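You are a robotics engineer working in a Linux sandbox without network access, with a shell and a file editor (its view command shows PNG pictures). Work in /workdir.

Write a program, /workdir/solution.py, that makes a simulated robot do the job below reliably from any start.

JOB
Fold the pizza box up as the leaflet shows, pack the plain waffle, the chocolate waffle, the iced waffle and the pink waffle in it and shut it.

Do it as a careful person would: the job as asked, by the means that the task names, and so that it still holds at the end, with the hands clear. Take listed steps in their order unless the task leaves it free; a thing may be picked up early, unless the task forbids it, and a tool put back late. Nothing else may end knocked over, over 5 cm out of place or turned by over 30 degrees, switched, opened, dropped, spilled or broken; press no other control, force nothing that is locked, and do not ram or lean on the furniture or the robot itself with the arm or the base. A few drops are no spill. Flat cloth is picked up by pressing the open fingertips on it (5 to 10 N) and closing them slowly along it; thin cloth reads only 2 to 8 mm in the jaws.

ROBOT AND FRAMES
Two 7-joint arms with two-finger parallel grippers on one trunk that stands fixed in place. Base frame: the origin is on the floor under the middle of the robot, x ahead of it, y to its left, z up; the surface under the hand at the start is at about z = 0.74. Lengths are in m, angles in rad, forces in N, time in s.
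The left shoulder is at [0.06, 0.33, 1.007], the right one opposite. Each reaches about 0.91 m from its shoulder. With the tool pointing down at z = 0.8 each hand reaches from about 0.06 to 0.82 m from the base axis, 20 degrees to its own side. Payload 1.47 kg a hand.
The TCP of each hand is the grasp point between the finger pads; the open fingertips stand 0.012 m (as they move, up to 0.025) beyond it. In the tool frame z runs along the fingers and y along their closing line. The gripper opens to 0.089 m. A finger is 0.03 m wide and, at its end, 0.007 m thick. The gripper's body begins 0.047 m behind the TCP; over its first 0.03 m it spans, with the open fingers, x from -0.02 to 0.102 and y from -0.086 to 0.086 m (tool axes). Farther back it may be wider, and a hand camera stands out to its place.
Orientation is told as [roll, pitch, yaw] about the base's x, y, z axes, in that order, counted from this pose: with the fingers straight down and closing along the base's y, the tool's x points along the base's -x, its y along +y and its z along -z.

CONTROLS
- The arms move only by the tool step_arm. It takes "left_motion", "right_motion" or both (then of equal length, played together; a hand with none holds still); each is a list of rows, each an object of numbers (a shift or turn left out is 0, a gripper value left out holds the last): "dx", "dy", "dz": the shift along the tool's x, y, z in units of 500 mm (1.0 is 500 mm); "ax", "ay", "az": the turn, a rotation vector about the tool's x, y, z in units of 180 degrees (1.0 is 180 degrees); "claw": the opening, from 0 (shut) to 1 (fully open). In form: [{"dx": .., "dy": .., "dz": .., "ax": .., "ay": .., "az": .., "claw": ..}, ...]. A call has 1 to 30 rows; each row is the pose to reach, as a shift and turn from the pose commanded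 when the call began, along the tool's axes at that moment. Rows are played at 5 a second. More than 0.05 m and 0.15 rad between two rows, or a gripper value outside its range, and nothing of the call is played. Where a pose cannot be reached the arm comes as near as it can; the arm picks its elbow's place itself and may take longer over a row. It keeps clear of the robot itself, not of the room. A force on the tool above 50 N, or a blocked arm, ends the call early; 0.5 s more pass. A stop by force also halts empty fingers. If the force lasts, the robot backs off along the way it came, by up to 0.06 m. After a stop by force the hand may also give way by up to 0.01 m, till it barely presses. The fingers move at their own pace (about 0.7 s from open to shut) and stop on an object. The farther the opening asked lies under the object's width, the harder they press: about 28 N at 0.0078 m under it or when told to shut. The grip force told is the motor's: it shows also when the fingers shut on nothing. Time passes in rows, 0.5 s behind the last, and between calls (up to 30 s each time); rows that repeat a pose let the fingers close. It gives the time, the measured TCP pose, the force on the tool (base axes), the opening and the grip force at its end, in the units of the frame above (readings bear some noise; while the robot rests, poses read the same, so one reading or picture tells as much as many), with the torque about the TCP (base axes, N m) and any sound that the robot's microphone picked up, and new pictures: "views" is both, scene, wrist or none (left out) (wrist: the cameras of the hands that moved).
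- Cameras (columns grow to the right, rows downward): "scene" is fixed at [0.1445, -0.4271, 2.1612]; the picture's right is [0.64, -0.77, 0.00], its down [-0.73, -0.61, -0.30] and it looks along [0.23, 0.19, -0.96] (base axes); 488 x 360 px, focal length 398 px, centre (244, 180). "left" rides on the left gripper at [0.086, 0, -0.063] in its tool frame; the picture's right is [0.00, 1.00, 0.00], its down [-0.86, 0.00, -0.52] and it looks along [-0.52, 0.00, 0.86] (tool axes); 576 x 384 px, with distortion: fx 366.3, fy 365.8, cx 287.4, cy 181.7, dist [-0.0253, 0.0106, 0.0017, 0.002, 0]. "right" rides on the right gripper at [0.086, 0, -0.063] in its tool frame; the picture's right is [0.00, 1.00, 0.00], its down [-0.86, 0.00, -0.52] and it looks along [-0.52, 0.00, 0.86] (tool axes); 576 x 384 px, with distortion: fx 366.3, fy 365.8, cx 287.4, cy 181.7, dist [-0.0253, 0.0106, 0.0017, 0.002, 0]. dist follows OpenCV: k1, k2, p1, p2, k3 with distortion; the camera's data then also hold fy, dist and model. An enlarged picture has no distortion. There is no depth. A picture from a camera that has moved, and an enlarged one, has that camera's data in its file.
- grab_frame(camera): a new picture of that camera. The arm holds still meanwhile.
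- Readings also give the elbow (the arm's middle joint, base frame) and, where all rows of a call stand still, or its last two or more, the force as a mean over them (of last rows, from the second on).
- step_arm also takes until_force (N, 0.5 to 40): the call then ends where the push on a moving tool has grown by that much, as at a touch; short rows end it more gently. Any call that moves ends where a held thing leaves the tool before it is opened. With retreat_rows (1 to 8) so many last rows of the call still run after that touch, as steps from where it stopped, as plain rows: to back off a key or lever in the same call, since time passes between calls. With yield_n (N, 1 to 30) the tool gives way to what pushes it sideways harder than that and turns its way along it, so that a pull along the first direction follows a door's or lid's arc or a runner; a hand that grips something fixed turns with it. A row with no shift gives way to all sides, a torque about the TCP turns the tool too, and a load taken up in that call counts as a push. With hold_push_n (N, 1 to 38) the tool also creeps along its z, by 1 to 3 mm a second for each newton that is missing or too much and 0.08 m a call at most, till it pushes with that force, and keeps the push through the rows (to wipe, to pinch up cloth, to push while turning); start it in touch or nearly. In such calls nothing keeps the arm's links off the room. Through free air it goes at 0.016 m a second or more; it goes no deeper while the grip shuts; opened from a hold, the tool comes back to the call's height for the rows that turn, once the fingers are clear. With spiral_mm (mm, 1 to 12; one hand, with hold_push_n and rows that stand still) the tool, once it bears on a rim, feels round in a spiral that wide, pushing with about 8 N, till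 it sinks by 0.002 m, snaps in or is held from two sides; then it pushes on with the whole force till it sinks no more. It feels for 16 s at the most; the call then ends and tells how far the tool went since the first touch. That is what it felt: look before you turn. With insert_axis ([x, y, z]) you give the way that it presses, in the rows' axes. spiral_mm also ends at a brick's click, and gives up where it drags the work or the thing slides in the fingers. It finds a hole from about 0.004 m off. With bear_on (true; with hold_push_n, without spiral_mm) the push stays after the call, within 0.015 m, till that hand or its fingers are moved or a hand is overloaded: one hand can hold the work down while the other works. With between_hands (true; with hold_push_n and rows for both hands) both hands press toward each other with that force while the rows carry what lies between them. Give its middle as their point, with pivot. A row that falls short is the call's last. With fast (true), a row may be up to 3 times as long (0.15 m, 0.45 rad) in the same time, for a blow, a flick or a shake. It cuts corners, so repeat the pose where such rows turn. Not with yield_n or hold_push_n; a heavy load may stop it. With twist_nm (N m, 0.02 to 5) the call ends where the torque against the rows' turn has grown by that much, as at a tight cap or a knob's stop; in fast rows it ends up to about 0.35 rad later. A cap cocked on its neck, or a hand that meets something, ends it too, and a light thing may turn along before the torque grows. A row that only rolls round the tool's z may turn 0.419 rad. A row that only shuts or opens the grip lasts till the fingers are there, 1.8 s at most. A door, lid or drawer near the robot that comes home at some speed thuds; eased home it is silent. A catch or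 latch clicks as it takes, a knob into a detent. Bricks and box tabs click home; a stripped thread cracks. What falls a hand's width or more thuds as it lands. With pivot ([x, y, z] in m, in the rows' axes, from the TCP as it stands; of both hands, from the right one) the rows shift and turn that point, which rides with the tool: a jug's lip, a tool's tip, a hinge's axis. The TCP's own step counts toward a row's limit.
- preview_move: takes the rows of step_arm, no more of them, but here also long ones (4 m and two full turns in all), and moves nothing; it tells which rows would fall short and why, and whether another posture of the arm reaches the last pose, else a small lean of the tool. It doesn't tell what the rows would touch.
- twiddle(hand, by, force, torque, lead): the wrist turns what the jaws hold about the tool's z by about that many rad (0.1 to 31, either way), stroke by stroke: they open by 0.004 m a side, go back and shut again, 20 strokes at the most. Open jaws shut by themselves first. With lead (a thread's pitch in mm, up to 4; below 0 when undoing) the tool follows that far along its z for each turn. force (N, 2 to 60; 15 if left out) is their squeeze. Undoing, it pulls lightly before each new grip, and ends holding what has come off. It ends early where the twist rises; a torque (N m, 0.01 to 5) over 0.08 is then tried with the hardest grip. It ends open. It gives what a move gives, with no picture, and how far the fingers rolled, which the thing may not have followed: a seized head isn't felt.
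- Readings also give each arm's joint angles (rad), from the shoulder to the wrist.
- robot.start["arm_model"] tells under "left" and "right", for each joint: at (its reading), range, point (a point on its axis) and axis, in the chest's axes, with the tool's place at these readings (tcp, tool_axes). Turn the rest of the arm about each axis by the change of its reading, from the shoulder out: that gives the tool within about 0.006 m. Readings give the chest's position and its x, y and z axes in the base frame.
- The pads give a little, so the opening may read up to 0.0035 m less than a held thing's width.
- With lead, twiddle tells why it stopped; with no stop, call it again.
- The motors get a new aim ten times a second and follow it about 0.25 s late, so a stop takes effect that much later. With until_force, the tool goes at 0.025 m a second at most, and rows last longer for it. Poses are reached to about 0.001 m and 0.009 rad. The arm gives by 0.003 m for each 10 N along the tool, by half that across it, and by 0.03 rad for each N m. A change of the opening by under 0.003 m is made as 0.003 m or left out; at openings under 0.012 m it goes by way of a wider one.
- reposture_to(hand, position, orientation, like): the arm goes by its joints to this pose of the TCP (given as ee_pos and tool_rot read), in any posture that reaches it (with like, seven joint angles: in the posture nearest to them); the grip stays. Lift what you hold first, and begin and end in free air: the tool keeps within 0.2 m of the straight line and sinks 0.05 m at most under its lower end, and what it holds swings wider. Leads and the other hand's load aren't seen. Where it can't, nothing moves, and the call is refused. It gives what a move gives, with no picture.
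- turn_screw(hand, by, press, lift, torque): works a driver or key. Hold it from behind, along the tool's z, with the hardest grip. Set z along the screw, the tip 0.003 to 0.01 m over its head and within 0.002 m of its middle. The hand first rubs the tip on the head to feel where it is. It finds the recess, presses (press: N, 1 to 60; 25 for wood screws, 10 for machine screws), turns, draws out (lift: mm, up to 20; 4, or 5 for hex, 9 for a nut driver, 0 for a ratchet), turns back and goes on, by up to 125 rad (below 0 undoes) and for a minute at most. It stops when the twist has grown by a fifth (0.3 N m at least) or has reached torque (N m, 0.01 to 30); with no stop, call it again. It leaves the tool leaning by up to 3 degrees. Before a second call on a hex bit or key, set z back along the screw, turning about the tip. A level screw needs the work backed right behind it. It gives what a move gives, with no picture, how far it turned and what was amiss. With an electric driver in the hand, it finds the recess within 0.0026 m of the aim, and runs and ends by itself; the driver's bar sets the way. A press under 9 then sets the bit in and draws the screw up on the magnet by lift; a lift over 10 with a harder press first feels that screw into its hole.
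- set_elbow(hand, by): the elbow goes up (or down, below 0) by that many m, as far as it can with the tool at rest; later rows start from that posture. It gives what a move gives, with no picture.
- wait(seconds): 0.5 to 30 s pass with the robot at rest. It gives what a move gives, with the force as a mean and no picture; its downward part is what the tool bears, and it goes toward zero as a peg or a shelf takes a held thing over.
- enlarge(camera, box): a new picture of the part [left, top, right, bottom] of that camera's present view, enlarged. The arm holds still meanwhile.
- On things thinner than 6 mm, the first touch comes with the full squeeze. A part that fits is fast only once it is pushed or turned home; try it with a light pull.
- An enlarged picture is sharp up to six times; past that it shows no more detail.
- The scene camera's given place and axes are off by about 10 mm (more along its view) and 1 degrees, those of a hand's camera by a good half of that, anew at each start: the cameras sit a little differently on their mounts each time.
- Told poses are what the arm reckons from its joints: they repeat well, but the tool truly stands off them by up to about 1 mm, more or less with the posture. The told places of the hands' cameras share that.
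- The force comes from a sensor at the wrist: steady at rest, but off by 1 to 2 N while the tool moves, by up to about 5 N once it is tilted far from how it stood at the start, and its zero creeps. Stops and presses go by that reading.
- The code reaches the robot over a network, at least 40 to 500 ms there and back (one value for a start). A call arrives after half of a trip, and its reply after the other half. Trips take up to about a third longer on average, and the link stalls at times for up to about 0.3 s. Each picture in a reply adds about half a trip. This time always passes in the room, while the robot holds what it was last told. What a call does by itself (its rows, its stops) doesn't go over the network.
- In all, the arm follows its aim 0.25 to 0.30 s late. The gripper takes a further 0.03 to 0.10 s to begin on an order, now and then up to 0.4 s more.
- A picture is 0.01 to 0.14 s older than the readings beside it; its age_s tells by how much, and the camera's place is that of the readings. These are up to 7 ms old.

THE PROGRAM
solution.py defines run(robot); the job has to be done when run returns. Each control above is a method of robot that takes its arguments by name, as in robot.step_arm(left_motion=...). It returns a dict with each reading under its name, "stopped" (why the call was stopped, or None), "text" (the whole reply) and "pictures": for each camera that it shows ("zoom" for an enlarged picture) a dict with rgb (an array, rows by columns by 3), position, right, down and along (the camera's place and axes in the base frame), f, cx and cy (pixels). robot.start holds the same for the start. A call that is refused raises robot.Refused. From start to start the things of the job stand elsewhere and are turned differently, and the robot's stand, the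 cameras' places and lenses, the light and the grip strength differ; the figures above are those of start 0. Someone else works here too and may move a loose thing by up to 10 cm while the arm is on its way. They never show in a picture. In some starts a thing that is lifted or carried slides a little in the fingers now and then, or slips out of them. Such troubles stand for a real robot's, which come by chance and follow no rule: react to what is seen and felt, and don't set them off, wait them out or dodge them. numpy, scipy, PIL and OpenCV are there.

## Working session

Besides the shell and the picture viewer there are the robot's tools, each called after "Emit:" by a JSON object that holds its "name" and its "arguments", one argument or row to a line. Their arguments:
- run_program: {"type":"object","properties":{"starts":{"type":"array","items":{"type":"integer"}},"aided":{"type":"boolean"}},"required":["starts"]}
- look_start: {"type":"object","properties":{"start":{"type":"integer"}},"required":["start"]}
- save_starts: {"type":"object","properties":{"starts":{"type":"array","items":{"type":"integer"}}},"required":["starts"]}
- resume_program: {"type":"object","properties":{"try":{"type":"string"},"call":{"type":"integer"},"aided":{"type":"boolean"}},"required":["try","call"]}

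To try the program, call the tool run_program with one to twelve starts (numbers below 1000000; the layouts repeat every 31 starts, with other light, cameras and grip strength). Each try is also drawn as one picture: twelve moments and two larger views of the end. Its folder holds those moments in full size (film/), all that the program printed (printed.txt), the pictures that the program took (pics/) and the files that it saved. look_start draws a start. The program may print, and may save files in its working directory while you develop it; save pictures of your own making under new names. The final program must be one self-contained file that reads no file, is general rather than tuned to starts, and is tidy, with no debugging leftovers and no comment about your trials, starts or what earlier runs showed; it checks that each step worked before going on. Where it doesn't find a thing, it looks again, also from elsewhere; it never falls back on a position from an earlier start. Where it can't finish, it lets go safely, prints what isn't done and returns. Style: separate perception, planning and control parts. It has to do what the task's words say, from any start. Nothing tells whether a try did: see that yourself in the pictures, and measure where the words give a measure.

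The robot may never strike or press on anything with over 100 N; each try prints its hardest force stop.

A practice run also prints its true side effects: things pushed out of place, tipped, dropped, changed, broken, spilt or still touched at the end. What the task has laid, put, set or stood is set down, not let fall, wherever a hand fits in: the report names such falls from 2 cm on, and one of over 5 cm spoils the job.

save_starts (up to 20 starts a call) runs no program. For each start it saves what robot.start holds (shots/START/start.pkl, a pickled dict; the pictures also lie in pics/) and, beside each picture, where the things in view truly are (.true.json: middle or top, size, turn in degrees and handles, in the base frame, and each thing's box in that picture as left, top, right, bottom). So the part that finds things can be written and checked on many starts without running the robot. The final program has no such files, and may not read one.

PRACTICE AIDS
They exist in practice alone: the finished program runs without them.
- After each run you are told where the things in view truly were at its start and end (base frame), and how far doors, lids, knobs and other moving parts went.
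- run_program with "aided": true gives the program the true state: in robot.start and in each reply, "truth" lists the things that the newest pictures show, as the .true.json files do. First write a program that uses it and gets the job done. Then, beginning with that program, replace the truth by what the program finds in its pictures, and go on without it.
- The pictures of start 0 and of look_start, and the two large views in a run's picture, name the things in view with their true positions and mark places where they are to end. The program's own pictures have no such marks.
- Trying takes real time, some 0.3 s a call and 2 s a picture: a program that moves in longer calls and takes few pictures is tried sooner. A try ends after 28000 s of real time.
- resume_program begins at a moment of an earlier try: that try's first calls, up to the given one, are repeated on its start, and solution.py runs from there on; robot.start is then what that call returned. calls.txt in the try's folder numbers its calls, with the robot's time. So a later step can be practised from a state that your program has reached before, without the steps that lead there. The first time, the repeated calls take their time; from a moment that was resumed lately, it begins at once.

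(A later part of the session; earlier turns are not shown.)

```bash
cd /workdir && sed -n 1,300p src/d_planning.py
```

```text
# ======================================================================== planning

SHOULDER = {"left": vec(60, 330, 1007), "right": vec(60, -330, 1007)}
EASY_SPAN = {"left": 470, "right": 300}
BRACING_REACH = 730.0
TIP, TIP_HALF_WIDTH, TIP_HALF_THICKNESS = 25.3, 15.5, 6.3
TIP_MIDDLE = vec(0, 0, TIP)
EYE = vec(86, 0, -63)
EYE_AXES = np.column_stack([V, unit([-0.856, 0, -0.517]), unit([-0.517, 0, 0.856])])


def hand_parts(gap):
    """The hand as boxes in tool axes: (lowest corner, highest corner)."""
    half, tip = gap / 2, fingertip(gap)
    parts = [((-14, -52 - 0.39 * gap, -70), (14, 52 + 0.39 * gap, tip - 60)),
             ((-38, -52, -160), (38, 52, -47)), ((-57, -16, -120), (-33, 16, -80)),
             ((76, -18, -97), (111, 18, -64)), ((38, -10, -125), (90, 10, -90)), ((-48, -48, -300), (48, 48, -160))]
    for thickness, start, end in ((6.3, 8, 0), (13, 46, 8), (36, 60, 46)):
        parts += [((-15.5, half, tip - start), (15.5, half + thickness, tip - end)),
                  ((-15.5, -half - thickness, tip - start), (15.5, -half, tip - end))]
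    return np.array(parts, float)


def hand_points(way, spacing):
    """Points all over the hand."""
    clouds = [np.stack(np.meshgrid(*[np.linspace(a, b, int(np.ceil((b - a) / spacing)) + 1) for a, b in zip(low, high)]), -1).reshape(-1, 3)
              for low, high in hand_parts(way.gap)]
    return np.concatenate(clouds) @ way.axes.T + way.tcp


def wrist_span(hand, tcp, along):
    """How far the wrist is from the shoulder."""
    flange = tcp - 247 * along - SHOULDER[hand]
    axial = (flange * along).sum(axis=-1)
    radial = np.sqrt(np.maximum((flange ** 2).sum(axis=-1) - axial ** 2, 0))
    return np.hypot(axial, radial - 76)


def spare_reach(hand, tcp, along):
    """By how much the wrist stays within the span that the arm can give it."""
    span = wrist_span(hand, tcp, along)
    return np.minimum(640 - span, span - 180)


def viewing(eye, target, top, gap=0.0):
    """The way that has the hand's camera at `eye`, looking at `target` with `top` upward in the picture."""
    along = unit(target - eye)
    down = unit(along * (top @ along) - top)
    return Way(eye, np.column_stack([np.cross(down, along), down, along]) @ EYE_AXES.T, EYE, gap)


def watching(hand, target, top, height=380.0, aside=ZERO, gap=0.0):
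    """The hand's camera above `target`, or as nearly above it as the arm is at ease."""
    outward = unit((target - SHOULDER[hand]) * (1, 1, 0))
    ways = [viewing(target + aside + UP * height + outward * shift, target, top, gap) for shift in sorted(range(-480, 240, 30), key=abs)]
    spans = np.array([wrist_span(hand, way.tcp, way.axes[:, 2]) for way in ways])
    return ways[int(np.argmin(np.abs(spans - np.clip(spans, EASY_SPAN[hand], 615))))]


def resting(hand):
    return watching(hand, vec(500, SIDE[hand] * 440, TABLE_Z), U, 450)


def lean_and_roll(hand, way):
    """The tool's lean as a rotation vector in the upright tool's axes, and how far its camera is turned from pointing away from the shoulder."""
    across = np.cross(-UP, way.axes[:, 2])
    sine = np.linalg.norm(across)
    lean = across / max(sine, 1e-9) * np.degrees(np.arctan2(sine, -way.axes[2, 2]))
    upright = turn_by(-lean) @ way.axes
    return lean @ upright, wrap(angle_of(upright[:, 0]) - angle_of(way.tcp - SHOULDER[hand]))


def route(hand, here, goal, height):
    """Up to `height` over the table, across and down, with the wrist rolling the way that its stops allow."""
    start, end = (way.about(ZERO).lifted(max(0.0, TABLE_Z + height - way.tcp[2])) for way in (here, goal))
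    (first_lean, first_roll), (last_lean, last_roll) = lean_and_roll(hand, start), lean_and_roll(hand, end)
    count = int(max(abs(last_roll - first_roll) / 40, np.linalg.norm(end.point - start.point) / 220)) + 1
    ways = [start]
    for share in np.arange(1, count + 1) / count:
        way = start.toward(end, share)
        camera_side = vec(*heading(angle_of(way.point - SHOULDER[hand]) + first_roll + (last_roll - first_roll) * share), 0)
        ways.append(way.but(axes=tool_axes(-UP, camera_side) @ turn_by(first_lean + (last_lean - first_lean) * share)))
    return ways + [goal]


@dataclass(frozen=True)
class Stroke:
    """Ways for one or both hands, played in rows of `step` mm; at its end the worker may have to feel the card."""
    ways: dict
    step: float
    feels_push: bool = False
    feels_card: bool = False


@dataclass(frozen=True)
class Step:
    """One fold: `worker` plays the strokes while the other hand pins the box down with `grip`.

    A stretched arm can't brace hard, so a grip is best kept within `grip_reach` of its shoulder.
    """
    name: str
    worker: str
    grip: Way
    strokes: list
    result: dict
    grip_reach: float = np.inf


def pin(hand, u, v, press, lean):
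    """The fingertip pressed into the card, with the hand leaning to its own side and so out of the way."""
    toward = V * SIDE[hand]
    if lean > 36:
        return Way(vec(u, v, 0), leaning(lean, toward, -toward), vec(-TIP_HALF_WIDTH, 0, TIP), force=UP * press)
    return Way(vec(u, v, 0), leaning(lean, toward, U), vec(0, -SIDE[hand] * TIP_HALF_THICKNESS, TIP), force=UP * press)


class Hinged:
    """Ways for the narrow side of the right hand's shut fingers at a panel that is hinged on the table."""
    YIELD_MOMENT = 330.0

    def __init__(self, crease, outward, width, camera_side, dodge=0):
        self.crease, self.outward, self.width = vec(*crease, 0), outward, width
        self.axes = turn_by(U * dodge) @ leaning(1, outward, camera_side)
        self.tip = vec(-(outward @ camera_side) * TIP_HALF_WIDTH, TIP_HALF_THICKNESS * (dodge > 0), TIP)

    def way(self, out, height, outward_force=0.0, upward_force=0.0):
        return Way(self.crease + self.outward * out + UP * height, self.axes, self.tip,
                   force=self.outward * outward_force + UP * upward_force)

    def arc(self, angle, radius, aside, edgewise=0.0, bending=0.0):
        along, across = heading(angle), heading(angle - 90)
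        return self.way(*(radius * along + aside * across + (0, CARD / 2)), *(edgewise * along + bending * across))

    def meet(self, press):
        """Down to the table beside the cut edge, and hard against that edge."""
        edge = self.width
        return [self.way(edge + 6, 0), self.way(edge + 6, 0, 0, 3), self.way(edge, 0, 2, 3),
                self.way(edge, 0, press / 2, 3), self.way(edge, 0.3, press, 2)]

    def lift(self, press):
        """Takes the edge up by friction, far enough for the finger to get under it afterwards."""
        bending = self.YIELD_MOMENT / self.width
        return [self.arc(angle, self.width, 1.2, press, bending * min(angle / 18, 1)) for angle in (4, 10, 18, 27, 36, 45)]

    def leave(self):
        return self.way(self.width + 6, self.width * 0.71)

    def on_face(self, angle, load):
        radius = self.width * np.interp(angle, (90, 120), (0.68, 0.88))
        return self.arc(angle, radius, CARD / 2, 0, load * np.interp(angle, (135, 140, 146, 155), (200, 400, 800, 1100)) / radius)

    def sweep(self, top):
        """From under the edge over to `top`, well past where the crease is to come to rest."""
        ways = [self.way(self.width - 2, 3)]
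        for angle in (30, 45, 60, 75):
            cos, sin = heading(angle)
            ways.append(self.way(self.width * cos + 1.5 * sin, self.width * (sin - 0.3), 0.8 * self.YIELD_MOMENT / self.width))
        return ways + [self.on_face(angle, 1) for angle in (90, 105, 120, 135, 140, 146, 155, top) if 90 <= angle <= top]

    def retreat(self, top):
        return [self.on_face(angle, 0) for angle in (140, 120, 105, 90) if angle < top] + [self.way(self.width + 6, 30)]


def raise_panel(name, grip, lifted, swept, press, top, rest):
    def stroke(ways, step, **checks):
        return Stroke({"right": ways}, step, **checks)

    return Step(name, "right", grip, [
        stroke([lifted.way(lifted.width + 6, 70), lifted.way(lifted.width + 6, 5)], 30), stroke(lifted.meet(press), 4),
        stroke(lifted.lift(press), 3), stroke([lifted.leave()], 5), stroke([swept.way(swept.width + 6, 3)], 30),
        stroke(swept.sweep(top), 6), stroke(swept.retreat(top) + [swept.way(swept.width + 6, 70)], 14)], {name: rest},
        BRACING_REACH if lifted.outward[0] < 0 else np.inf)


SIGN = {"near": -1, "far": 1}


def side_step(which, lean):
    s = SIGN[which]
    step = raise_panel(which + " side", pin("left", 0, 50, 28, lean), Hinged((s * HALF_WIDTH, 24), s * U, WALL, U),
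                       Hinged((s * HALF_WIDTH, -40), s * U, WALL, U, 8), 20, 166, 90)
    return replace(step, result={**step.result, which + " front ear": -41, which + " back ear": -41})


def wing_step(which, lean):
    s = SIGN[which]
    return raise_panel(which + " wing", pin("left", min(s * 25, 0), -220, 27, lean), Hinged((s * LID_HALF_WIDTH, -250), s * U, WING, U),
                       Hinged((s * LID_HALF_WIDTH, -300), s * U, WING, U, 8), 21, 172, 98)


def flap_step(lean):
    flap = Hinged((0, FLAP_CREASE), -V, 39, -V)
    return raise_panel("flap", pin("left", 0, -220, 25, lean), flap, flap, 20, 76, 38)


def ear_step(which, end, lean):
    """Swings an ear in round its upright crease, and then sets the side that it hangs on upright again."""
    s, t = SIGN[which], 1 if end == "front" else -1
    worker = "left" if t > 0 else "right"
    grip = pin("right", 0, -70, 22, 28) if t > 0 else pin("left", 0, 15, 22, 26)
    axes = leaning(lean, unit([-1, t, 0]), U)
    finger = np.array([(x, y, z) for x in (-15.5, 15.5) for y, z in ((-8, 0), (8, 0), (-8, -30), (8, -30))]) @ axes.T

    def pushing(angle, clear=0):
        cos, sin = heading(angle)
        along, normal = vec(-s * sin, t * cos, 0), vec(s * cos, t * sin, 0)
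        weights = np.exp(-(finger @ normal) / 4)
        contact = vec(s * 103, t * EAR_CREASE, 22) + 38 * along + (CARD / 2 + clear) * normal
        return Way(contact - weights @ finger / weights.sum() * (1, 1, 0), axes, TIP_MIDDLE)

    def stroke(ways, step):
        return Stroke({worker: ways}, step)

    start = pushing(-45, 14)
    back = [pushing(angle) for angle in (141, 114, 87, 60)]
    strokes = [stroke([start.lifted(50), start], 30), stroke([pushing(angle) for angle in (*range(-45, 91, 15), 105, 126, 147, 168, 168)], 8),
               stroke(back + [back[-1].lifted(50)], 15)]
    if t > 0:
        nudge = Way(vec(s * (HALF_WIDTH - 3 + TIP_HALF_WIDTH), 70, 31), axes, TIP_MIDDLE)
        beside = nudge.shifted(s * U * 28)
        strokes += [stroke([beside.lifted(40), beside], 30), stroke([nudge, nudge], 6), stroke([beside, beside.lifted(40)], 30)]
    return Step(f"{which} {end} ear", worker, grip, strokes, {f"{which} {end} ear": 90})


def front_point(wall, top, inner, radius, aside):
    """(v, z) of a point on the inner wall, `radius` from its crease, for those three crease angles."""
    angle = wall + top + inner
    return vec(HALF_LENGTH, CARD / 2) + WALL * heading(wall) + WALL_TOP * heading(wall + top) + radius * heading(angle) + aside * heading(angle - 90)


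def front_step(sideways=0):
    """Stands the front wall up, rolls its inner wall over the ears and presses the tabs into their slots."""
    grip = pin("right", 0, -75, 33, 32)

    def finger(place, edge, force=(0, 0), lean=1):
        axes = turn_by(-V * sideways) @ leaning(lean, V, -V)
        return Way(vec(0, *place), axes, vec(edge * TIP_HALF_WIDTH, 0, TIP), force=vec(0, *force))

    def stroke(ways, step, **checks):
        return Stroke({"left": ways}, step, **checks)

    def lifting(angle):
        top = min(angle / 2, 14 - max(angle - 28, 0) * 0.15)
        return finger(front_point(0, top, angle - top, INNER_WALL, 1.2), 1, 18 * heading(angle) + 6.6 * min(angle / 30, 1) * heading(angle - 90))

    def under(wall, top, inner):
        place = front_point(wall, top, inner, INNER_WALL, 1.5) - 10 * heading(max(wall + top + inner, 72))
        return finger(place, 1, (2.5, -1.5), 20)

    def on(wall, top, inner, radius, press, lean, edge, direction):
        return finger(front_point(wall, top, inner, radius, 1.5), edge, press * heading(direction), lean)

    def on_top(height, press=0):
        return finger((101, height), 0, (0, press), 0)

    edge = INNER_CREASE + INNER_WALL
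    return Step("front wall", "left", grip, [
        stroke([finger((edge + 6, 70), 1), finger((edge + 6, 5), 1)], 30),
        stroke([finger((edge + 6, 0), 1), finger((edge + 6, 0), 1, (0, 3)), finger((edge, 0), 1, (2, 3)),
                finger((edge, 0), 1, (9, 3)), finger((edge, 0.3), 1, (18, 2))], 4),
        stroke([lifting(angle) for angle in (4, 10, 18, 28, 38, 48, 56, 63)], 3),
        stroke([finger((edge, 36), 1), finger((edge + 6, 20), 1, lean=8), finger((edge + 6, 7), 1, lean=8)], 8),
        stroke([finger((edge - 4, 7), 1, lean=8), under(4, 4, 26), under(8, 5, 31), under(18, 7, 36), under(30, 7, 38)], 5),
        stroke([on(48, 8, 38, 36, 2.5, 25, 1, 10), on(70, 8, 38, 36, 2.5, 25, 1, 20), on(91, 9, 38, 36, 3.5, 25, 1, 30)], 7),
        stroke([on(91, 14, 49, 5.5, 14, 25, -1, 64), on(91, 20, 44, 5.5, 22, 25, -1, 65)], 3, feels_push=True),
        stroke([on(91, 35, 36, 5.5, 20, 25, -1, 72), on(91, 50, 34, 5.5, 16, 22, -1, 85),
                on(91, 70, 33, 6, 14, 18, -1, 90), on(91, 88, 33, 7, 13, 14, -1, 90)], 2),
        stroke([on(91, 95, 40, 13, 11, 8, -1, 100), on(91, 98, 50, 22, 9, 2, -1, 118), on(91, 98, 58, 32, 6, -3, -1, 135),
                finger((80, 5), -1, (-6, 1), -5)], 3),
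        stroke([finger((v, 5.5), -1, (-press, -0.25 * press), -5) for v, press in ((82, 12), (84, 17), (88, 21), (93, 23), (97, 23))], 2),
        stroke([finger((95, 5.5), -1, lean=-5), finger((90, 15), -1, lean=0), finger((90, 60), -1, lean=0), on_top(60)], 10),
        stroke([on_top(51.5), on_top(51.5, 20)], 3),
        stroke([on_top(52), on_top(75)], 10)], {"front wall": 90, "wall top": 90, "inner wall": 90})


def lid_point(wall, lid, radius, aside):
    """A point on the lid's middle line, `radius` from its crease, for those two crease angles."""
    place = vec(-HALF_LENGTH, CARD / 2) + WALL * heading(180 - wall) + radius * heading(180 - wall - lid) + aside * heading(270 - wall - lid)
    return vec(0, *place)


def on_flap(wall, lid, gap=0.0, back=0.0, pull=0.0, lean=None):
    """The jaws round the flap, which serves as the lid's handle."""
    axes = leaning(-20 + 0.68 * (wall + lid) if lean is None else lean, V, U)
    return Way(lid_point(wall, lid, LID_LENGTH, 0), axes, vec(0, 0, 34 + back), gap, vec(0, *(-pull * heading(180 - wall - lid))))


def lid_step(lay_flat):
    """Creases the back wall by standing the lid up; then lays it flat for the wings, or leaves it leaning back."""
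    grip = pin("left", 0, 15, 18, 26)

    def stroke(ways, step=15, **checks):
        return Stroke({"right": ways}, step, **checks)

    strokes = [stroke([on_flap(0, 0, 49, 80), on_flap(0, 0, 49, 40)], 30), stroke([on_flap(0, 0, 49), on_flap(0, 0), on_flap(0, 0), on_flap(0, 0)]),
               stroke([on_flap(wall, lid, pull=2) for wall, lid in ((4, 3), (10, 7), (20, 8), (30, 7))]
                      + [on_flap(wall, 5, pull=1) for wall in (45, 60, 75, 92, 92)], feels_card=True)]
    if lay_flat:
        strokes.append(stroke([on_flap(wall, 0) for wall in (75, 60, 45, 30, 15)] + [on_flap(0, 0, lean=-5), on_flap(0, 0, lean=8)], 25))
        strokes.append(stroke([on_flap(0, 0, 44, lean=0), on_flap(0, 0, 49, lean=0), on_flap(0, 0, 49, 70, lean=0)]))
```

```bash
cd /workdir && sed -n 301,562p src/d_planning.py
```

```text
        return Step("back wall", "right", grip, strokes, {"flap": 47, "back wall": 4})
    strokes += [stroke([on_flap(wall, 0) for wall in (75, 60, 45, 35)], 25), stroke([on_flap(35, 0, 44), on_flap(35, 0, 49), on_flap(35, 0, 49, 60)])]
    return Step("lid", "right", grip, strokes, {"back wall": 28})


def shut_step(lid_rest, sideways):
    """The right hand pushes the lid over, against the left as a stop; the left then tucks the flap in."""
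    def tilted(lean, camera_side):
        return turn_by(-V * sideways) @ leaning(lean, V, camera_side)

    def pusher(point, lean, force=ZERO):
        return Way(point, leaning(lean, V, U), vec(0, -TIP_HALF_THICKNESS, TIP), force=force)

    def over(lid, radius):
        return pusher(lid_point(91, lid, radius, 1.5), -45, vec(0, *(1.5 * heading(180 - lid))))

    def stop(v, height=42):
        return Way(vec(0, v, height), leaning(42, V, U), vec(0, TIP_HALF_THICKNESS, TIP))

    def tucking(ajar, radius, press=0):
        return Way(lid_point(90, 90 - ajar, radius, -20), tilted(21 - ajar, U), vec(0, -30, fingertip(60)), 60, vec(0, *(press * heading(ajar))))

    def pressing(ajar, press=0):
        return Way(lid_point(90, 90 - ajar, 160, 1.5), tilted(-8 - ajar, U), vec(0, 34, fingertip(60)), 60, UP * press)

    def backed(ways, step):
        return Stroke({"left": ways, "right": [behind.but(force=-0.8 * way.force * (1, 1, 0)) for way in ways]}, step)

    outside = lid_point(lid_rest, 0, LID_LENGTH, 0) - 30 * V
    behind = pusher(vec(0, -HALF_LENGTH - CARD / 2, 35), -50)
    return Step("shut", "right", None, [
        Stroke({"left": [stop(115, 110), stop(115), stop(109)]}, 20),
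        Stroke({"right": [pusher(outside + UP * 70, -20), pusher(outside, -30), pusher(outside - UP * 35, -45)]}, 30),
        Stroke({"right": [pusher(lid_point(lid_rest - 6, 0, 182, 1.5), -45)] + [pusher(lid_point(wall, lid, 180, 1.5), -45) for wall, lid in (
            (lid_rest + 5, 3), (50, 4), (65, 6), (80, 8)) if wall > lid_rest]}, 12),
        Stroke({"right": [over(12, 170), over(25, 140), over(35, 110), over(45, 90), over(52, 75), over(58, 70)]}, 10),
        Stroke({"left": [stop(140), stop(150, 200)]}, 40),
        Stroke({"left": [tucking(45, 235).lifted(30), tucking(45, 235)]}, 40),
        Stroke({"left": [tucking(35, 232), tucking(25, 232)]}, 12),
        Stroke({"right": [pusher(vec(0, v, z), -50) for v, z in ((-100, 100), (-135, 60), (-125, 35))] + [behind]}, 15),
        backed([tucking(15, 232)], 12),
        backed([tucking(14, 215, 1), tucking(14, 206, 4), tucking(14, 200, 6), tucking(11, 200, 6), tucking(8, 200, 5), tucking(8, 212)], 3),
        backed([pressing(8), pressing(4, 1), pressing(0, 2)], 5),
        backed([pressing(0).lifted(60)], 12),
        Stroke({"right": [behind.shifted(-30 * V), behind.shifted(vec(0, -70, 110))]}, 30)],
        {"lid": 92, "back wall": 89, "flap": 88})


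def grasp(floor, lean, flip, endwise=False):
    """The jaws round a waffle, in its own frame; the hand leans away from its camera."""
    camera_side, width = (flip * U, WAFFLE_LENGTH) if endwise else (flip * V, WAFFLE_WIDTH)
    slant = np.sin(np.radians(lean))
    return Way(camera_side * 18 * slant + UP * (floor + 3 + TIP_HALF_WIDTH * slant), leaning(lean, -camera_side, camera_side),
               vec(0, 0, fingertip(width - 4)), width)


def slots(turn):
    """Four places for waffles in the box; the two that are far from the left shoulder come first."""
    return [Frame(0, -2, turn).place(Frame(u, v, 0)) for v in (-44, 44) for u in (36.5, -36.5)]


def packing_step(turn, lean):
    ways = [slot.carry(grasp(CARD, min(lean, 10) if i > 1 else lean, -1)).shifted(-UP * TABLE_Z) for i, slot in enumerate(slots(turn))]
    return Step("packing", "left", None, [Stroke({"left": ways}, 30)], {})


# Each stage lists the forms in which it can be done, the best first.
FOLDING = [*([side_step(which, lean) for lean in (36, 30)] for which in SIGN),
           *([ear_step(which, "front", lean) for lean in (0, 12)] for which in SIGN),
           [front_step()],
           *([ear_step(which, "back", 0)] for which in SIGN),
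           [flap_step(lean) for lean in (26, 35, 45, 52)],
           [lid_step(True)],
           *([wing_step(which, lean) for lean in (36, 45, 52)] for which in SIGN),
           [lid_step(False)]]
PACKING = [packing_step(turn, lean) for lean in (0, 10, 20) for turn in (0, 90)]
SHUTTING = [shut_step(28, sideways) for sideways in (0, 10)]
TUCKING_FROM = 5
LID_STATES = [{"back wall": wall, "lid": lid, "flap": flap} for wall, lid, flap in (
    (89, 91, 88), (28, 0, 47), (88, 84, 75), (88, 84, 30), (86, 74, 47), (84, 60, 47), (80, 42, 47), (70, 20, 47), (50, 5, 47), (15, 0, 47))]


# The right hand's holds for sliding the box: its fingertips pressed on the flat blank, or its jaws on the near side wall.
PRESSED_HOLDS = [Way(vec(0, -10, CARD), leaning(lean, -U, U), vec(-np.sign(lean) * TIP_HALF_WIDTH, 0, fingertip(FULL_GAP)), FULL_GAP, UP * 20)
                 for lean in (0, 18, -18)]
PINCHED_HOLDS = [Way(vec(-HALF_WIDTH - 1, -25, 28), leaning(lean, -V, side * V), TIP_MIDDLE) for lean in (0, 20) for side in (1, -1)]


class Stands:
    """Many frames at once, in which the box could stand."""

    def __init__(self, frames):
        self.frames = frames
        self.origins = np.array([frame.origin for frame in frames])[:, None]
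        self.axes = np.array([frame.axes.T for frame in frames])

    def outer(self, points):
        return np.asarray(points) @ self.axes + self.origins

    def spare_reach(self, hand, ways):
        return spare_reach(hand, self.outer([way.tcp for way in ways]), np.array([way.axes[:, 2] for way in ways]) @ self.axes).min(axis=1)


def rim_points(folds):
    return np.concatenate([np.linspace(start, end, 8) for polygon in faces(folds)[::2] for start, end in zip(polygon, np.roll(polygon, 1, axis=0))])


def lowest_points(points):
    """The lowest point in each small column, leaving out those over the middle of the box."""
    points = points[(np.abs(points[:, 0]) > 90) | (points[:, 1] > 95) | (points[:, 1] < -340)]
    points = points[np.argsort(points[:, 2])]
    return points[np.unique(np.round(points[:, :2] / 15), axis=0, return_index=True)[1]]


class Arranger:
    """Chooses the form of each step and where the box should stand for it, with as few drags as will do."""
    DRAG_COST = 2.0

    def __init__(self, room, stages):
        self.room, self.stages = room, stages
        self.folds = list(itertools.accumulate((forms[0].result for forms in stages), lambda a, b: {**a, **b}, initial={}))
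        near = TABLE_GRID.points()[room.within_table > 0][:, 0].min()
        self.stands = Stands([Frame(*values) for values in itertools.product(
            np.arange(near + 85, near + 330, 16), np.arange(-420, 180, 20), np.arange(-35, 36, 7))])
        self.prospects = self._prospects(self.stands, 0)

    def margins(self, step, folds, stands):
        """By how much the step keeps within reach, clear of the room and on the table, at each stand."""
        ways = {hand: [way for stroke in step.strokes for way in stroke.ways.get(hand, ())] for hand in HANDS}
        ways[OTHER[step.worker]] += [step.grip] if step.grip else []
        every = ways["left"] + ways["right"]
        swept = lowest_points(np.concatenate([rim_points(folds)] + [hand_points(way, 200) for way in every]))
        borne = [ZERO, -95 * V, step.grip.point if step.grip else ZERO]
        edges = [ZERO] + [way.point for way in every if way.point[2] < 1 and way.force[:2].any()]
        return np.min([stands.spare_reach(hand, ways[hand]) - 10 for hand in HANDS if ways[hand]] + [
            self.room.clearance(stands.outer(swept)).min(axis=1),
            (TABLE_GRID.lookup(self.room.within_table, stands.outer(borne)) - (75, 35, 25)).min(axis=1),
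            np.abs(TABLE_GRID.lookup(self.room.within_table, stands.outer(edges)) - 6).min(axis=1) * 4 - 42], axis=0)

    def _costs(self, stage, stands):
        margins = np.array([self.margins(step, self.folds[stage], stands) for step in self.stages[stage]])
        costs = np.clip(15 - margins, 0, None) / 10 + 2 * np.clip(2 - margins, 0, None) + 0.3 * np.arange(len(margins))[:, None]
        step = self.stages[stage][0]
        if step.grip:
            reach = np.linalg.norm((stands.outer([step.grip.point])[:, 0] - SHOULDER[OTHER[step.worker]])[:, :2], axis=1)
            costs += np.clip(reach - step.grip_reach, 0, None) / 15
        return costs

    def _prospects(self, stands, first, known=None):
        """For each stage, the least cost of it and all later ones if the box stands so when it begins."""
        prospects = {len(self.stages): np.zeros(len(stands.frames))}
        for stage in reversed(range(first, len(self.stages))):
            elsewhere = (known or prospects)[stage + 1].min() + self.DRAG_COST
            prospects[stage] = self._costs(stage, stands).min(axis=0) + np.minimum(prospects[stage + 1], elsewhere)
        return prospects

    def form(self, stage, frame):
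        return self.stages[stage][int(np.argmin(self._costs(stage, Stands([frame]))))]

    def drag(self, stage, frame, folds, leave):
        """A hold and the frames through which to slide the box to a better stand, or None if it stands well enough.

        With `leave`, the box is to go some way off in any case. Pressed fingertips can't turn the flat blank, so that is only shifted.
        """
        staying = self._prospects(Stands([frame]), stage, self.prospects)[stage][0] + 12 * leave
        apart = np.array([frame.apart(goal) for goal in self.stands.frames])
        flat = not any(folds.values())
        costs = self.prospects[stage] + apart @ (0.003, 0.01) + (3 * self.DRAG_COST + 1000 * (apart[:, 1] > 3.6) if flat else self.DRAG_COST)
        costs += 1000 * leave * (apart[:, 0] < 35)
        outline = lowest_points(rim_points(folds))
        for i in np.argsort(costs)[:400]:
            if costs[i] >= staying:
                break
            goal = replace(self.stands.frames[i], turn=frame.turn) if flat else self.stands.frames[i]
            path = Stands([frame.toward(goal, share) for share in np.linspace(0, 1, 9)])
            clearances = self.room.clearance(path.outer(outline)).min(axis=1)
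            holds = [hold for hold in (PRESSED_HOLDS if flat else PINCHED_HOLDS) if path.spare_reach("right", [hold]).min() > 12
                     and all(abs(lean_and_roll("right", stand.carry(hold))[1]) < 125 for stand in (frame, goal))]
            if holds and clearances.min() >= min(clearances[0], clearances[-1], 0) - 3:
                return holds[0], path.frames
        return None


@dataclass(frozen=True)
class Carry:
    """How to take a waffle (see grasp), and where to set it down."""
    lean: float
    flip: int
    endwise: bool
    goal: Waffle


class Packer:
    """Chooses how the left hand takes each waffle and where it puts it."""
    APPROACH, RELEASE = 14.0, 6.0

    def __init__(self, room, box, waffles):
        self.room, self.box, self.waffles = room, box, waffles

    def headroom(self, points, name):
        """How far the points keep from the box's walls, its lid and the other waffles."""
        blocks = [(self.box.place(Frame(u, v, 0)), half) for u, v, half in (
            (101.5, 0, (2, 107, 50)), (-101.5, 0, (2, 107, 50)), (0, 103, (102, 5, 51)), (0, -104, (102, 2, 50)), (0, -250, (102, 110, 150)))]
        blocks += [(waffle.frame, (WAFFLE_WIDTH / 2, WAFFLE_LENGTH / 2, waffle.floor + WAFFLE_HEIGHT))
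                   for other, waffle in self.waffles.items() if other != name]
        return min((np.abs(frame.inner(points)) - half).max(axis=1).min() for frame, half in blocks)

    def strain(self, name, waffle, lean, flip, endwise, spread):
        """The cost of that grasp at that place, with the jaws `spread` wider; infinite where it can't be done."""
        way = waffle.frame.carry(grasp(waffle.floor, lean, flip, endwise))
        reach = min(spare_reach("left", way.tcp + UP * height, way.axes[:, 2]) for height in (0, 80))
        roll = abs(lean_and_roll("left", way)[1])
        if reach < 4 or roll > 125:
            return np.inf
        points = hand_points(way.but(gap=min(way.gap + spread, FULL_GAP)), 13)
        points = points[points[:, 2] < TABLE_Z + 260]
        room = min(self.headroom(points, name), (TABLE_GRID.lookup(self.room.from_stand, points) + 0.45 * (points[:, 2] - TABLE_Z)).min() - 10)
        return lean / 30 + max(0, roll - 90) / 30 + max(0, 15 - reach) / 10 + max(0, 2 - room) ** 2 if room > -2.5 else np.inf

    def takes(self, name, leans, endwise):
        """The ways in which that waffle can be taken: (cost, lean, flip)."""
        options = [(self.strain(name, self.waffles[name], lean, flip, endwise, self.APPROACH), lean, flip) for lean in leans for flip in (1, -1)]
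        return sorted(option for option in options if option[0] < np.inf)

    def free_slots(self, names, turn):
        """As many slots as there are names, the farthest from all other waffles."""
        others = [waffle.frame for name, waffle in self.waffles.items() if name not in names]
        frames = [self.box.place(slot) for slot in slots(turn)]
        return sorted(frames, key=lambda frame: -min([frame.apart(other)[0] for other in others], default=0))[:len(names)]

    def plan(self, names, turn):
        """The cost of packing these waffles and the carry for the first, with the free slots shared out best among them."""
        goals, leans = [Waffle(frame, CARD) for frame in self.free_slots(names, turn)], (0, 10, 20, 30)
        puts = [{lean: self.strain(names[0], goal, lean, -1, False, self.RELEASE) for lean in leans} for goal in goals]
        table = []
        for name in names:
            takes = self.takes(name, leans, False)
            table.append([min([(cost + put[lean], Carry(lean, flip, False, goal)) for cost, lean, flip in takes]
                              + [(min(20 + min(put.values()), 100), None)], key=lambda option: option[0]) for goal, put in zip(goals, puts)])
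        order = min(itertools.permutations(range(len(goals))), key=lambda order: sum(row[i][0] for row, i in zip(table, order)))
        return min(sum(row[i][0] for row, i in zip(table, order)), 1000), table[0][order[0]][1]

    def relay(self, name):
        """A carry to a free spot on the table, from where the waffle can be taken in any way."""
        takes = sorted((cost + 2 * endwise, lean, flip, endwise) for endwise in (False, True)
                       for cost, lean, flip in self.takes(name, (0, 10, 20, 30, 38, 45), endwise))
        if not takes:
            raise Trouble(f"the hand can't get at the {name} waffle")
        _, lean, flip, endwise = takes[0]
        room, start = self.room, self.waffles[name].frame.origin
        spots = TABLE_GRID.points()[::6, ::6][np.minimum.reduce([room.within_table, room.from_board, room.from_stand])[::6, ::6] > 65]
        for spot in sorted(spots, key=lambda spot: np.linalg.norm(spot - start)):
            outward = spot - SHOULDER["left"]
            if not 300 < np.linalg.norm(outward[:2]) < 660 or self.headroom(spot[None], name) < 90 or np.abs(self.box.inner(spot)).max() < 110:
                continue
            goal = Waffle(Frame(*spot[:2], angle_of(outward) + (180 if endwise else 90)), 0.0)
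            if (self.strain(name, goal, lean, -1, endwise, self.APPROACH) < np.inf
                    and min(self.strain(name, goal, 0, flip, False, self.APPROACH) for flip in (1, -1)) < 1):
                return Carry(lean, flip, endwise, goal)
        raise Trouble(f"there is no free spot for the {name} waffle")
```

```bash
cd /workdir && cat src/e_control.py src/x_debug.py
```

```text
# ========================================================================= control

class Chain:
    """One arm's kinematics (m, rad), for working out how far it gives under a load."""
    JOINT_GIVE = vec(1.0, 0.86, 1.09, 1.29, 1.7, 1.2, 1.2) * 1e-3
    GREATEST_GIVE = 33.0

    def __init__(self, start, hand):
        model = start["arm_model"][hand]
        chest, origin = np.array(start["chest axes"]).T, np.array(start["chest position"])
        self.zero = np.array(model["at"])
        self.lowest, self.highest = np.array(model["range"]).T
        self.points = np.array(model["point"]) @ chest.T + origin
        self.joint_axes = np.array([unit(axis) for axis in model["axis"]]) @ chest.T
        self.tcp = chest @ model["tcp"] + origin
        self.axes = Rotation.from_matrix(chest @ np.array(model["tool_axes"]).T).as_matrix()

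    def forward(self, joints):
        """The tool's place and axes, and the Jacobian."""
        turns = Rotation.from_rotvec(self.joint_axes * (joints - self.zero)[:, None]).as_matrix()
        turn, shift = np.eye(3), ZERO
        points, axes = np.empty((7, 3)), np.empty((7, 3))
        for i in range(7):
            points[i], axes[i] = turn @ self.points[i] + shift, turn @ self.joint_axes[i]
            turn = turn @ turns[i]
            shift = points[i] - turn @ self.points[i]
        tcp = turn @ self.tcp + shift
        return tcp, turn @ self.axes, np.vstack([np.cross(axes, tcp - points).T, axes.T])

    def inverse(self, way, joints, rounds):
        """Joint angles near `joints` that reach the way, and the error that is left."""
        weights = vec(1, 1, 1, 0.3, 0.3, 0.3)
        for _ in range(rounds):
            tcp, axes, jacobian = self.forward(joints)
            error = weights * np.r_[way.tcp / 1000 - tcp, np.radians(turn_of(way.axes @ axes.T))]
            jacobian = jacobian * weights[:, None]
            change = jacobian.T @ np.linalg.solve(jacobian @ jacobian.T + 1e-4 * np.eye(6), error)
            size = np.abs(change).max()
            joints = np.clip(joints + change * min(1, 0.3 / (size + 1e-9)), self.lowest + 0.02, self.highest - 0.02)
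            if size < 1e-4:
                break
        return joints, np.linalg.norm(error)

    def easy_posture(self, way):
        """A posture for the way with the elbow up and the wrist far from its stops."""
        seeds = [vec(first, 0.2, third, 1.4, 0, 1.2, last) for last in (-2, 0, 2) for first, third in ((0.5, 0), (0, 0.6))]
        found = [self.inverse(way, seed, 60) for seed in seeds]
        return min(found, key=lambda f: 1000 * f[1] + 0.3 * (abs(f[0][2]) + abs(f[0][4])) + 3 * max(0, abs(f[0][6]) - 2.5))[0]

    def aim(self, way, joints):
        """What to command so that the tool, bearing the way's force, ends up on the way.

        An aim that lies too far off would count as a blocked arm, so a stretched arm presses a little less.
        """
        if not way.force.any():
            return way.tcp, way.axes
        jacobian = self.forward(self.inverse(way, joints, 6)[0])[2]
        torque = np.cross(way.axes @ way.tip / 1000, way.force)
        give = jacobian @ (self.JOINT_GIVE * (jacobian.T @ np.r_[way.force, torque]))
        along = way.axes[:, 2]
        shift = 1000 * give[:3] + 0.2 * way.force + 0.1 * along * (along @ way.force)
        share = min(1.0, self.GREATEST_GIVE / np.linalg.norm(shift))
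        return way.tcp - share * shift, turn_by(-share * np.degrees(give[3:] + 0.029 * torque)) @ way.axes


class Arms:
    """Drives both hands along ways given in the robot's frame."""
    ROWS_A_CALL = 30
    TURN_A_ROW = 7.8
    HIGH = 220.0
    WOUND_UP = (1.7, 1.1, 1.7)

    def __init__(self, robot):
        self.robot = robot
        self.reading = robot.start
        self.heard = ""
        self.chain = {hand: Chain(robot.start, hand) for hand in HANDS}
        self.way = {hand: self.measured(hand) for hand in HANDS}
        self.sent = {hand: (way.tcp, way.axes) for hand, way in self.way.items()}

    def measured(self, hand):
        axes = Rotation.from_euler("xyz", self.reading[hand + "_tool_rot"]).as_matrix() @ FINGERS_DOWN
        gap = float(np.clip(self.reading[hand + "_opening"] * 1000, 0, FULL_GAP))
        return Way(np.array(self.reading[hand + "_ee_pos"]) * 1000, axes, gap=gap)

    def force(self, hand):
        return np.array(self.reading.get(hand + "_mean force", self.reading[hand + "_ft_force"]))

    def squeeze(self, hand):
        return self.reading[hand + "_grasp_force"]

    def joints(self, hand):
        return np.array(self.reading[hand + "_joint angles"])

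    def picture(self, camera):
        return self.robot.grab_frame(camera=camera)["pictures"][camera]

    def wait(self, seconds):
        self.reading = self.robot.wait(seconds=seconds)

    def jump(self, hand, way):
        """Goes by the joints, through free air, into an easy posture."""
        orientation = Rotation.from_matrix(way.axes @ FINGERS_DOWN).as_euler("xyz")
        self.reading = self.robot.reposture_to(hand=hand, position=(way.tcp / 1000).tolist(), orientation=orientation.tolist(),
                                               like=self.chain[hand].easy_posture(way).tolist())
        if self.reading["stopped"]:
            self._resume_from_here(hand)
            raise Trouble(f"the {hand} arm was stopped on its way")
        self.way[hand] = way.but(gap=self.way[hand].gap)
        self.sent[hand] = way.tcp, way.axes

    def move(self, ways, step=45.0, push=6.0, rest=0, until_force=None):
        """Leads each hand through its list of ways, in rows of at most `step` mm and `push` N.

        With `until_force` it ends at a touch, and tells whether there was one.
        """
        rows = {hand: [] for hand in ways}
        for i in range(max(map(len, ways.values()))):
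            legs = {hand: (self.way[hand], route[min(i, len(route) - 1)]) for hand, route in ways.items()}
            count = max(self._row_count(here, goal, step, push) for here, goal in legs.values())
            for hand, (here, goal) in legs.items():
                for k in range(count):
                    way = here.toward(goal, (k + 1) / count)
                    rows[hand].append((*self.chain[hand].aim(way, self.joints(hand)), way.gap))
                self.way[hand] = goal
        rows = {hand: poses + poses[-1:] * rest for hand, poses in rows.items()}
        while any(rows.values()):
            rows = self._play(rows, until_force)
            if rows is None:
                return True
        return False

    def travel(self, goals, height):
        """Takes hands through free air, at least `height` over the table; an arm that ends high up unwinds its joints."""
        try:
            self.move({hand: route(hand, self.way[hand], goal, height) for hand, goal in goals.items()})
        except Trouble:
            if self.reading["stopped"]:
                raise
            self.move({hand: route(hand, self.way[hand], goal, 0) for hand, goal in goals.items()})
        for hand in goals:
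            here, (tcp, axes) = self.measured(hand), self.sent[hand]
            if np.linalg.norm(here.tcp - tcp) > 2 or np.linalg.norm(turn_of(here.axes.T @ axes)) > 1:
                self._resume_from_here(hand)
            if here.tcp[2] > TABLE_Z + self.HIGH and np.any(np.abs(self.joints(hand)[[0, 2, 4]]) > self.WOUND_UP):
                with suppress(self.robot.Refused):
                    self.jump(hand, goals[hand])

    def _row_count(self, here, goal, step, push):
        return int(np.ceil(max(np.linalg.norm(goal.tcp - here.tcp) / step, np.linalg.norm(goal.point - here.about(goal.tip).point) / step,
                               np.linalg.norm(turn_of(here.axes.T @ goal.axes)) / self.TURN_A_ROW,
                               np.linalg.norm(goal.force - here.force) / push, 0.5) - 1e-6))

    def _play(self, rows, until_force):
        """Plays one call's worth of rows; gives those that are left, or None after a wanted touch."""
        now = {hand: poses[:self.ROWS_A_CALL] for hand, poses in rows.items()}
        arguments = {hand + "_motion": [self._row(hand, *pose) for pose in poses] for hand, poses in now.items()}
        if until_force:
            arguments["until_force"] = until_force
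        try:
            self.reading = self.robot.step_arm(**arguments)
        except self.robot.Refused as refusal:
            for hand in rows:
                self.way[hand] = Way(*self.sent[hand], gap=self.way[hand].gap)
            raise Trouble(f"a move was refused: {refusal}") from refusal
        text, stopped = self.reading["text"], self.reading["stopped"]
        self.heard += " ".join(line for line in text.splitlines() if line.startswith("heard"))
        shortfalls = np.array(re.findall(r"short by ([\d.]+) m and ([\d.]+) rad", text), float).reshape(-1, 2)
        if not stopped and np.all(shortfalls < (0.004, 0.03)):
            self.sent.update({hand: poses[-1][:2] for hand, poses in now.items()})
            return {hand: poses[self.ROWS_A_CALL:] for hand, poses in rows.items()}
        if stopped and "left the tool" in text:
            return self._rest_of(rows)
        for hand in rows:
            self._resume_from_here(hand)
        if stopped and until_force:
            return None
        raise Trouble(f"a move fell short: {stopped or 'out of reach'}")

    def _row(self, hand, tcp, axes, gap):
        start, start_axes = self.sent[hand]
        values = np.r_[start_axes.T @ (tcp - start) / 500, turn_of(start_axes.T @ axes) / 180, np.clip(gap / FULL_GAP, 0, 1)]
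        return dict(zip(("dx", "dy", "dz", "ax", "ay", "az", "claw"), values.tolist()))

    def _rest_of(self, rows):
        """The rows that a call had not yet played when something slid off a finger."""
        reached = 0
        for hand, poses in rows.items():
            here = self.measured(hand)
            self.sent[hand] = here.tcp, here.axes
            misses = [np.linalg.norm(tcp - here.tcp) + 3 * np.linalg.norm(turn_of(axes.T @ here.axes))
                      for tcp, axes, _ in poses[:self.ROWS_A_CALL]]
            reached = max(reached, int(np.argmin(misses)))
        return {hand: poses[reached:] for hand, poses in rows.items()}

    def _resume_from_here(self, hand):
        here = self.measured(hand)
        self.way[hand] = here.but(gap=self.way[hand].gap)
        self.sent[hand] = here.tcp, here.axes




import pickle as _pickle, traceback as _tb, glob as _glob, os as _os, time as _time
_log = open('log.txt', 'w'); _print = print
def log(*a):
    _print(*a, file=_log); _log.flush()
def print(*a):
    _print(*a); log('!!', *a)
np.set_printoptions(precision=1, suppress=True, linewidth=200)
SHORT = {'left side': 'fS', 'right side': 'nS', 'left front ear': 'fF', 'right front ear': 'nF', 'left back ear': 'fB', 'right back ear': 'nB', 'front wall': 'FW', 'wall top': 'WT', 'inner wall': 'IW', 'back wall': 'BW', 'lid': 'LID', 'left lid wing': 'fW', 'right lid wing': 'nW', 'lid flap': 'FL'}
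_jl = open('joints.txt', 'w')
def print_joints(n, name, r):
    if 'left_joint angles' in r and name != 'grab_frame':
        _print(n, name, round(r['time_s']), *[f"| {np.round(np.array(r[h + '_ee_pos']) * 1000).astype(int).tolist()} {np.round(r[h + '_joint angles'], 1).tolist()} gap {r[h + '_opening'] * 1000:.1f} sq {r[h + '_grasp_force']} F {np.round(r[h + '_ft_force']).astype(int).tolist()}" for h in HANDS], file=_jl); _jl.flush()
    if name == 'reposture_to' and n > 2: log(f'   #{n} jump')
class Spy:
    def __init__(s, robot, n=0): s.robot, s.start, s.Refused, s.n, s.t, s.truth, s.last = robot, robot.start, robot.Refused, n, 0, {}, {}; s.fresh = set()
    def __getattr__(s, name):
        def call(**kw):
            s.n += 1
            r = getattr(s.robot, name)(**kw); s.t = r.get('time_s', s.t); s.last = r
            s.truth.update({t['name']: t for t in r.get('truth') or []}); s.fresh = {t['name'] for t in r.get('truth') or []}
            print_joints(s.n, name, r)
            for line in r['text'].splitlines():
                if re.search('reach|leant|heard|left the tool|stopp|blocked|slid|slip', line) and not ('until_force' in kw and 'reach' not in line and 'leant' not in line): log(f'   #{s.n} note:', line[:200])
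            return r
        return call
    def angles(s):
        return ' '.join(f'{v}={s.truth["pizza box " + k]["now"]:.0f}' for k, v in SHORT.items() if 'pizza box ' + k in s.fresh and abs(s.truth['pizza box ' + k]['now']) > 1.5
                        and not (v in ('fS', 'nS', 'fF', 'nF', 'fB', 'nB', 'FW', 'WT', 'IW') and abs(s.truth['pizza box ' + k]['now'] - 89.5) < 4.6))
    def frame(s, name='pizza box'):
        if name not in s.truth: return None
        b = s.truth[name]; return Frame(b['centre'][0] * 1000, b['centre'][1] * 1000, wrap(b['yaw'] - 180 * (name == 'pizza box')))
def _v(f): return vec(f.x, f.y, f.turn)
def _err(f, t, period=360): return '' if t is None else np.r_[t.inner(f.origin)[:2], wrap(f.turn - t.turn, period)]
_fit = fit_box
def fit_box(views, *a, **k):
    s = _fit(views, *a, **k)
    log(f'  #{SPY.n} fit', '+'.join(v.camera for v in views[:2]), _v(s.frame), f'agr {s.agreement:.2f} err', _err(s.frame, SPY.frame()), *([np.array([s.folds[k] for k in ('back wall', 'lid', 'flap')])] if 'lid' in s.folds else [])); return s
_Job = Job
class Job(_Job):
    def save(s, tag):
        log(f'== {tag} call {SPY.n} t={SPY.t:.0f}', SPY.angles())
        if s.room: _pickle.dump(dict(tag=tag, n=SPY.n, mounts={k: c.mount for k, c in s.cameras.items()}, woods={k: c.wood_colour for k, c in s.cameras.items()}, folds=s.folds, box=_v(s.box), room={k: v for k, v in s.room.__dict__.items() if k != 'board'}, board=_v(s.room.board),
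                          waffles={n: (_v(w.frame), w.floor) for n, w in s.waffles.items()}, way={h: w.__dict__ for h, w in s.arms.way.items()}, sent=s.arms.sent, pos=s.arms.reading['left_ee_pos'] + s.arms.reading['right_ee_pos']), open(f'state_{tag}.pkl', 'wb'))
    def fold(s, stage): s.save(stage); _Job.fold(s, stage)
    def pack(s): s.save(12); _Job.pack(s)
    def shut(s): s.save(13); _Job.shut(s); s.save(14)
    def took(s, step, views):
        ok = _Job.took(s, step, views); log('  took', step.name, ok, '|', SPY.angles()); return ok
    def lid_opening(s):
        o = _Job.lid_opening(s); log('  opening', round(o, 1), round(s.folds['flap']), SPY.angles()); return o
    def slide(s, hold, frames):
        log('  slide', _v(frames[0]), _v(frames[-1]), 'pinch' if not hold.force.any() else 'press'); _Job.slide(s, hold, frames)
    def press(s, hand, grip):
        _Job.press(s, hand, grip); log(f'  #{SPY.n} press', hand, round(grip.force[2]), s.box.axes.T @ s.arms.force(hand))
    def play(s, step, grip=None):
        move = s.arms.move; stage = [f for f in s.arranger.stages if f[0].name == step.name][0]
        log('  play', step.name, 'form', [x.strokes[-2] is step.strokes[-2] for x in stage].index(True), 'margin', s.arranger.margins(step, s.folds, Stands([s.box])))
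        def spy(ways, *a, **k):
            r = move(ways, *a, **k)
            if k.get('push'):
                if VERBOSE: SPY.grab_frame(camera='scene')
                h = step.worker if step.worker in ways else OTHER[step.worker]; B = s.box.axes.T
                if VERBOSE or step.name == 'shut' or ways[h][-1].force.any(): log(f'    #{SPY.n}', np.round(B @ ways[h][-1].force), np.round(B @ s.arms.force(h)), np.round(B @ s.arms.force(OTHER[h])), _err(SPY.frame(), s.box) if SPY.frame() else '', SPY.angles())
            return r
        s.arms.move = spy
        try: _Job.play(s, step, grip)
        finally: s.arms.move = move
    def spot(s, name, view, near, reach, floor=None):
        w = _Job.spot(s, name, view, near, reach, floor); t = SPY.truth.get(name + ' waffle', {})
        log(f'  #{SPY.n} spot', name, np.round(np.array(SCORES, float) * 100), *([_v(w.frame), w.floor, 'err', _err(w.frame, SPY.frame(name + ' waffle'), 180)] if w else []), t.get('centre'), t.get('tilt')); return w
    def take(s, name, carry):
        log('  take', name, carry.lean, carry.flip, carry.endwise, s.box.inner(carry.goal.frame.origin))
        g = _Job.take(s, name, carry); log('   gap', g.gap, s.arms.reading['left_opening'], s.arms.squeeze('left')); return g
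VERBOSE = False; RESUME = TEST = None; UNTIL = 99
_run = run
def run(robot):
    global SPY
    SPY = Spy(robot)
    try:
        if not RESUME: return _run(SPY)
        st = _pickle.load(open(RESUME, 'rb')); SPY.n = st['n']
        SPY.start = {**_pickle.load(open('/workdir/shots/0/start.pkl', 'rb')), 'pictures': {}}
        job = Job(SPY); job.arms.reading = robot.start
        job.cameras = {k: Calibration(m, *([st['woods'][k]] if 'woods' in st else [])) for k, m in st['mounts'].items()}; job.folds = st['folds']; job.box = Frame(*st['box'])
        job.room = Room.__new__(Room); job.room.__dict__.update(st['room']); job.room.board = Frame(*st['board'])
        job.arms.way = {h: Way(**w) for h, w in st['way'].items()}; job.arms.sent = st['sent']
        job.waffles = {n: Waffle(Frame(*f), z) for n, (f, z) in st.get('waffles', {}).items()}
        job.arranger = Arranger(job.room, [*FOLDING, PACKING, SHUTTING])
        if TEST: return TEST(job)
        for stage in range(st['tag'], min(UNTIL + 1, 12)): job.fold(stage)
        if st['tag'] <= 12 <= UNTIL: job.pack()
        if UNTIL >= 13: job.shut()
    except Exception:
        log(_tb.format_exc()[-900:])
    finally:
        log('end', SPY.t, SPY.angles())
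```

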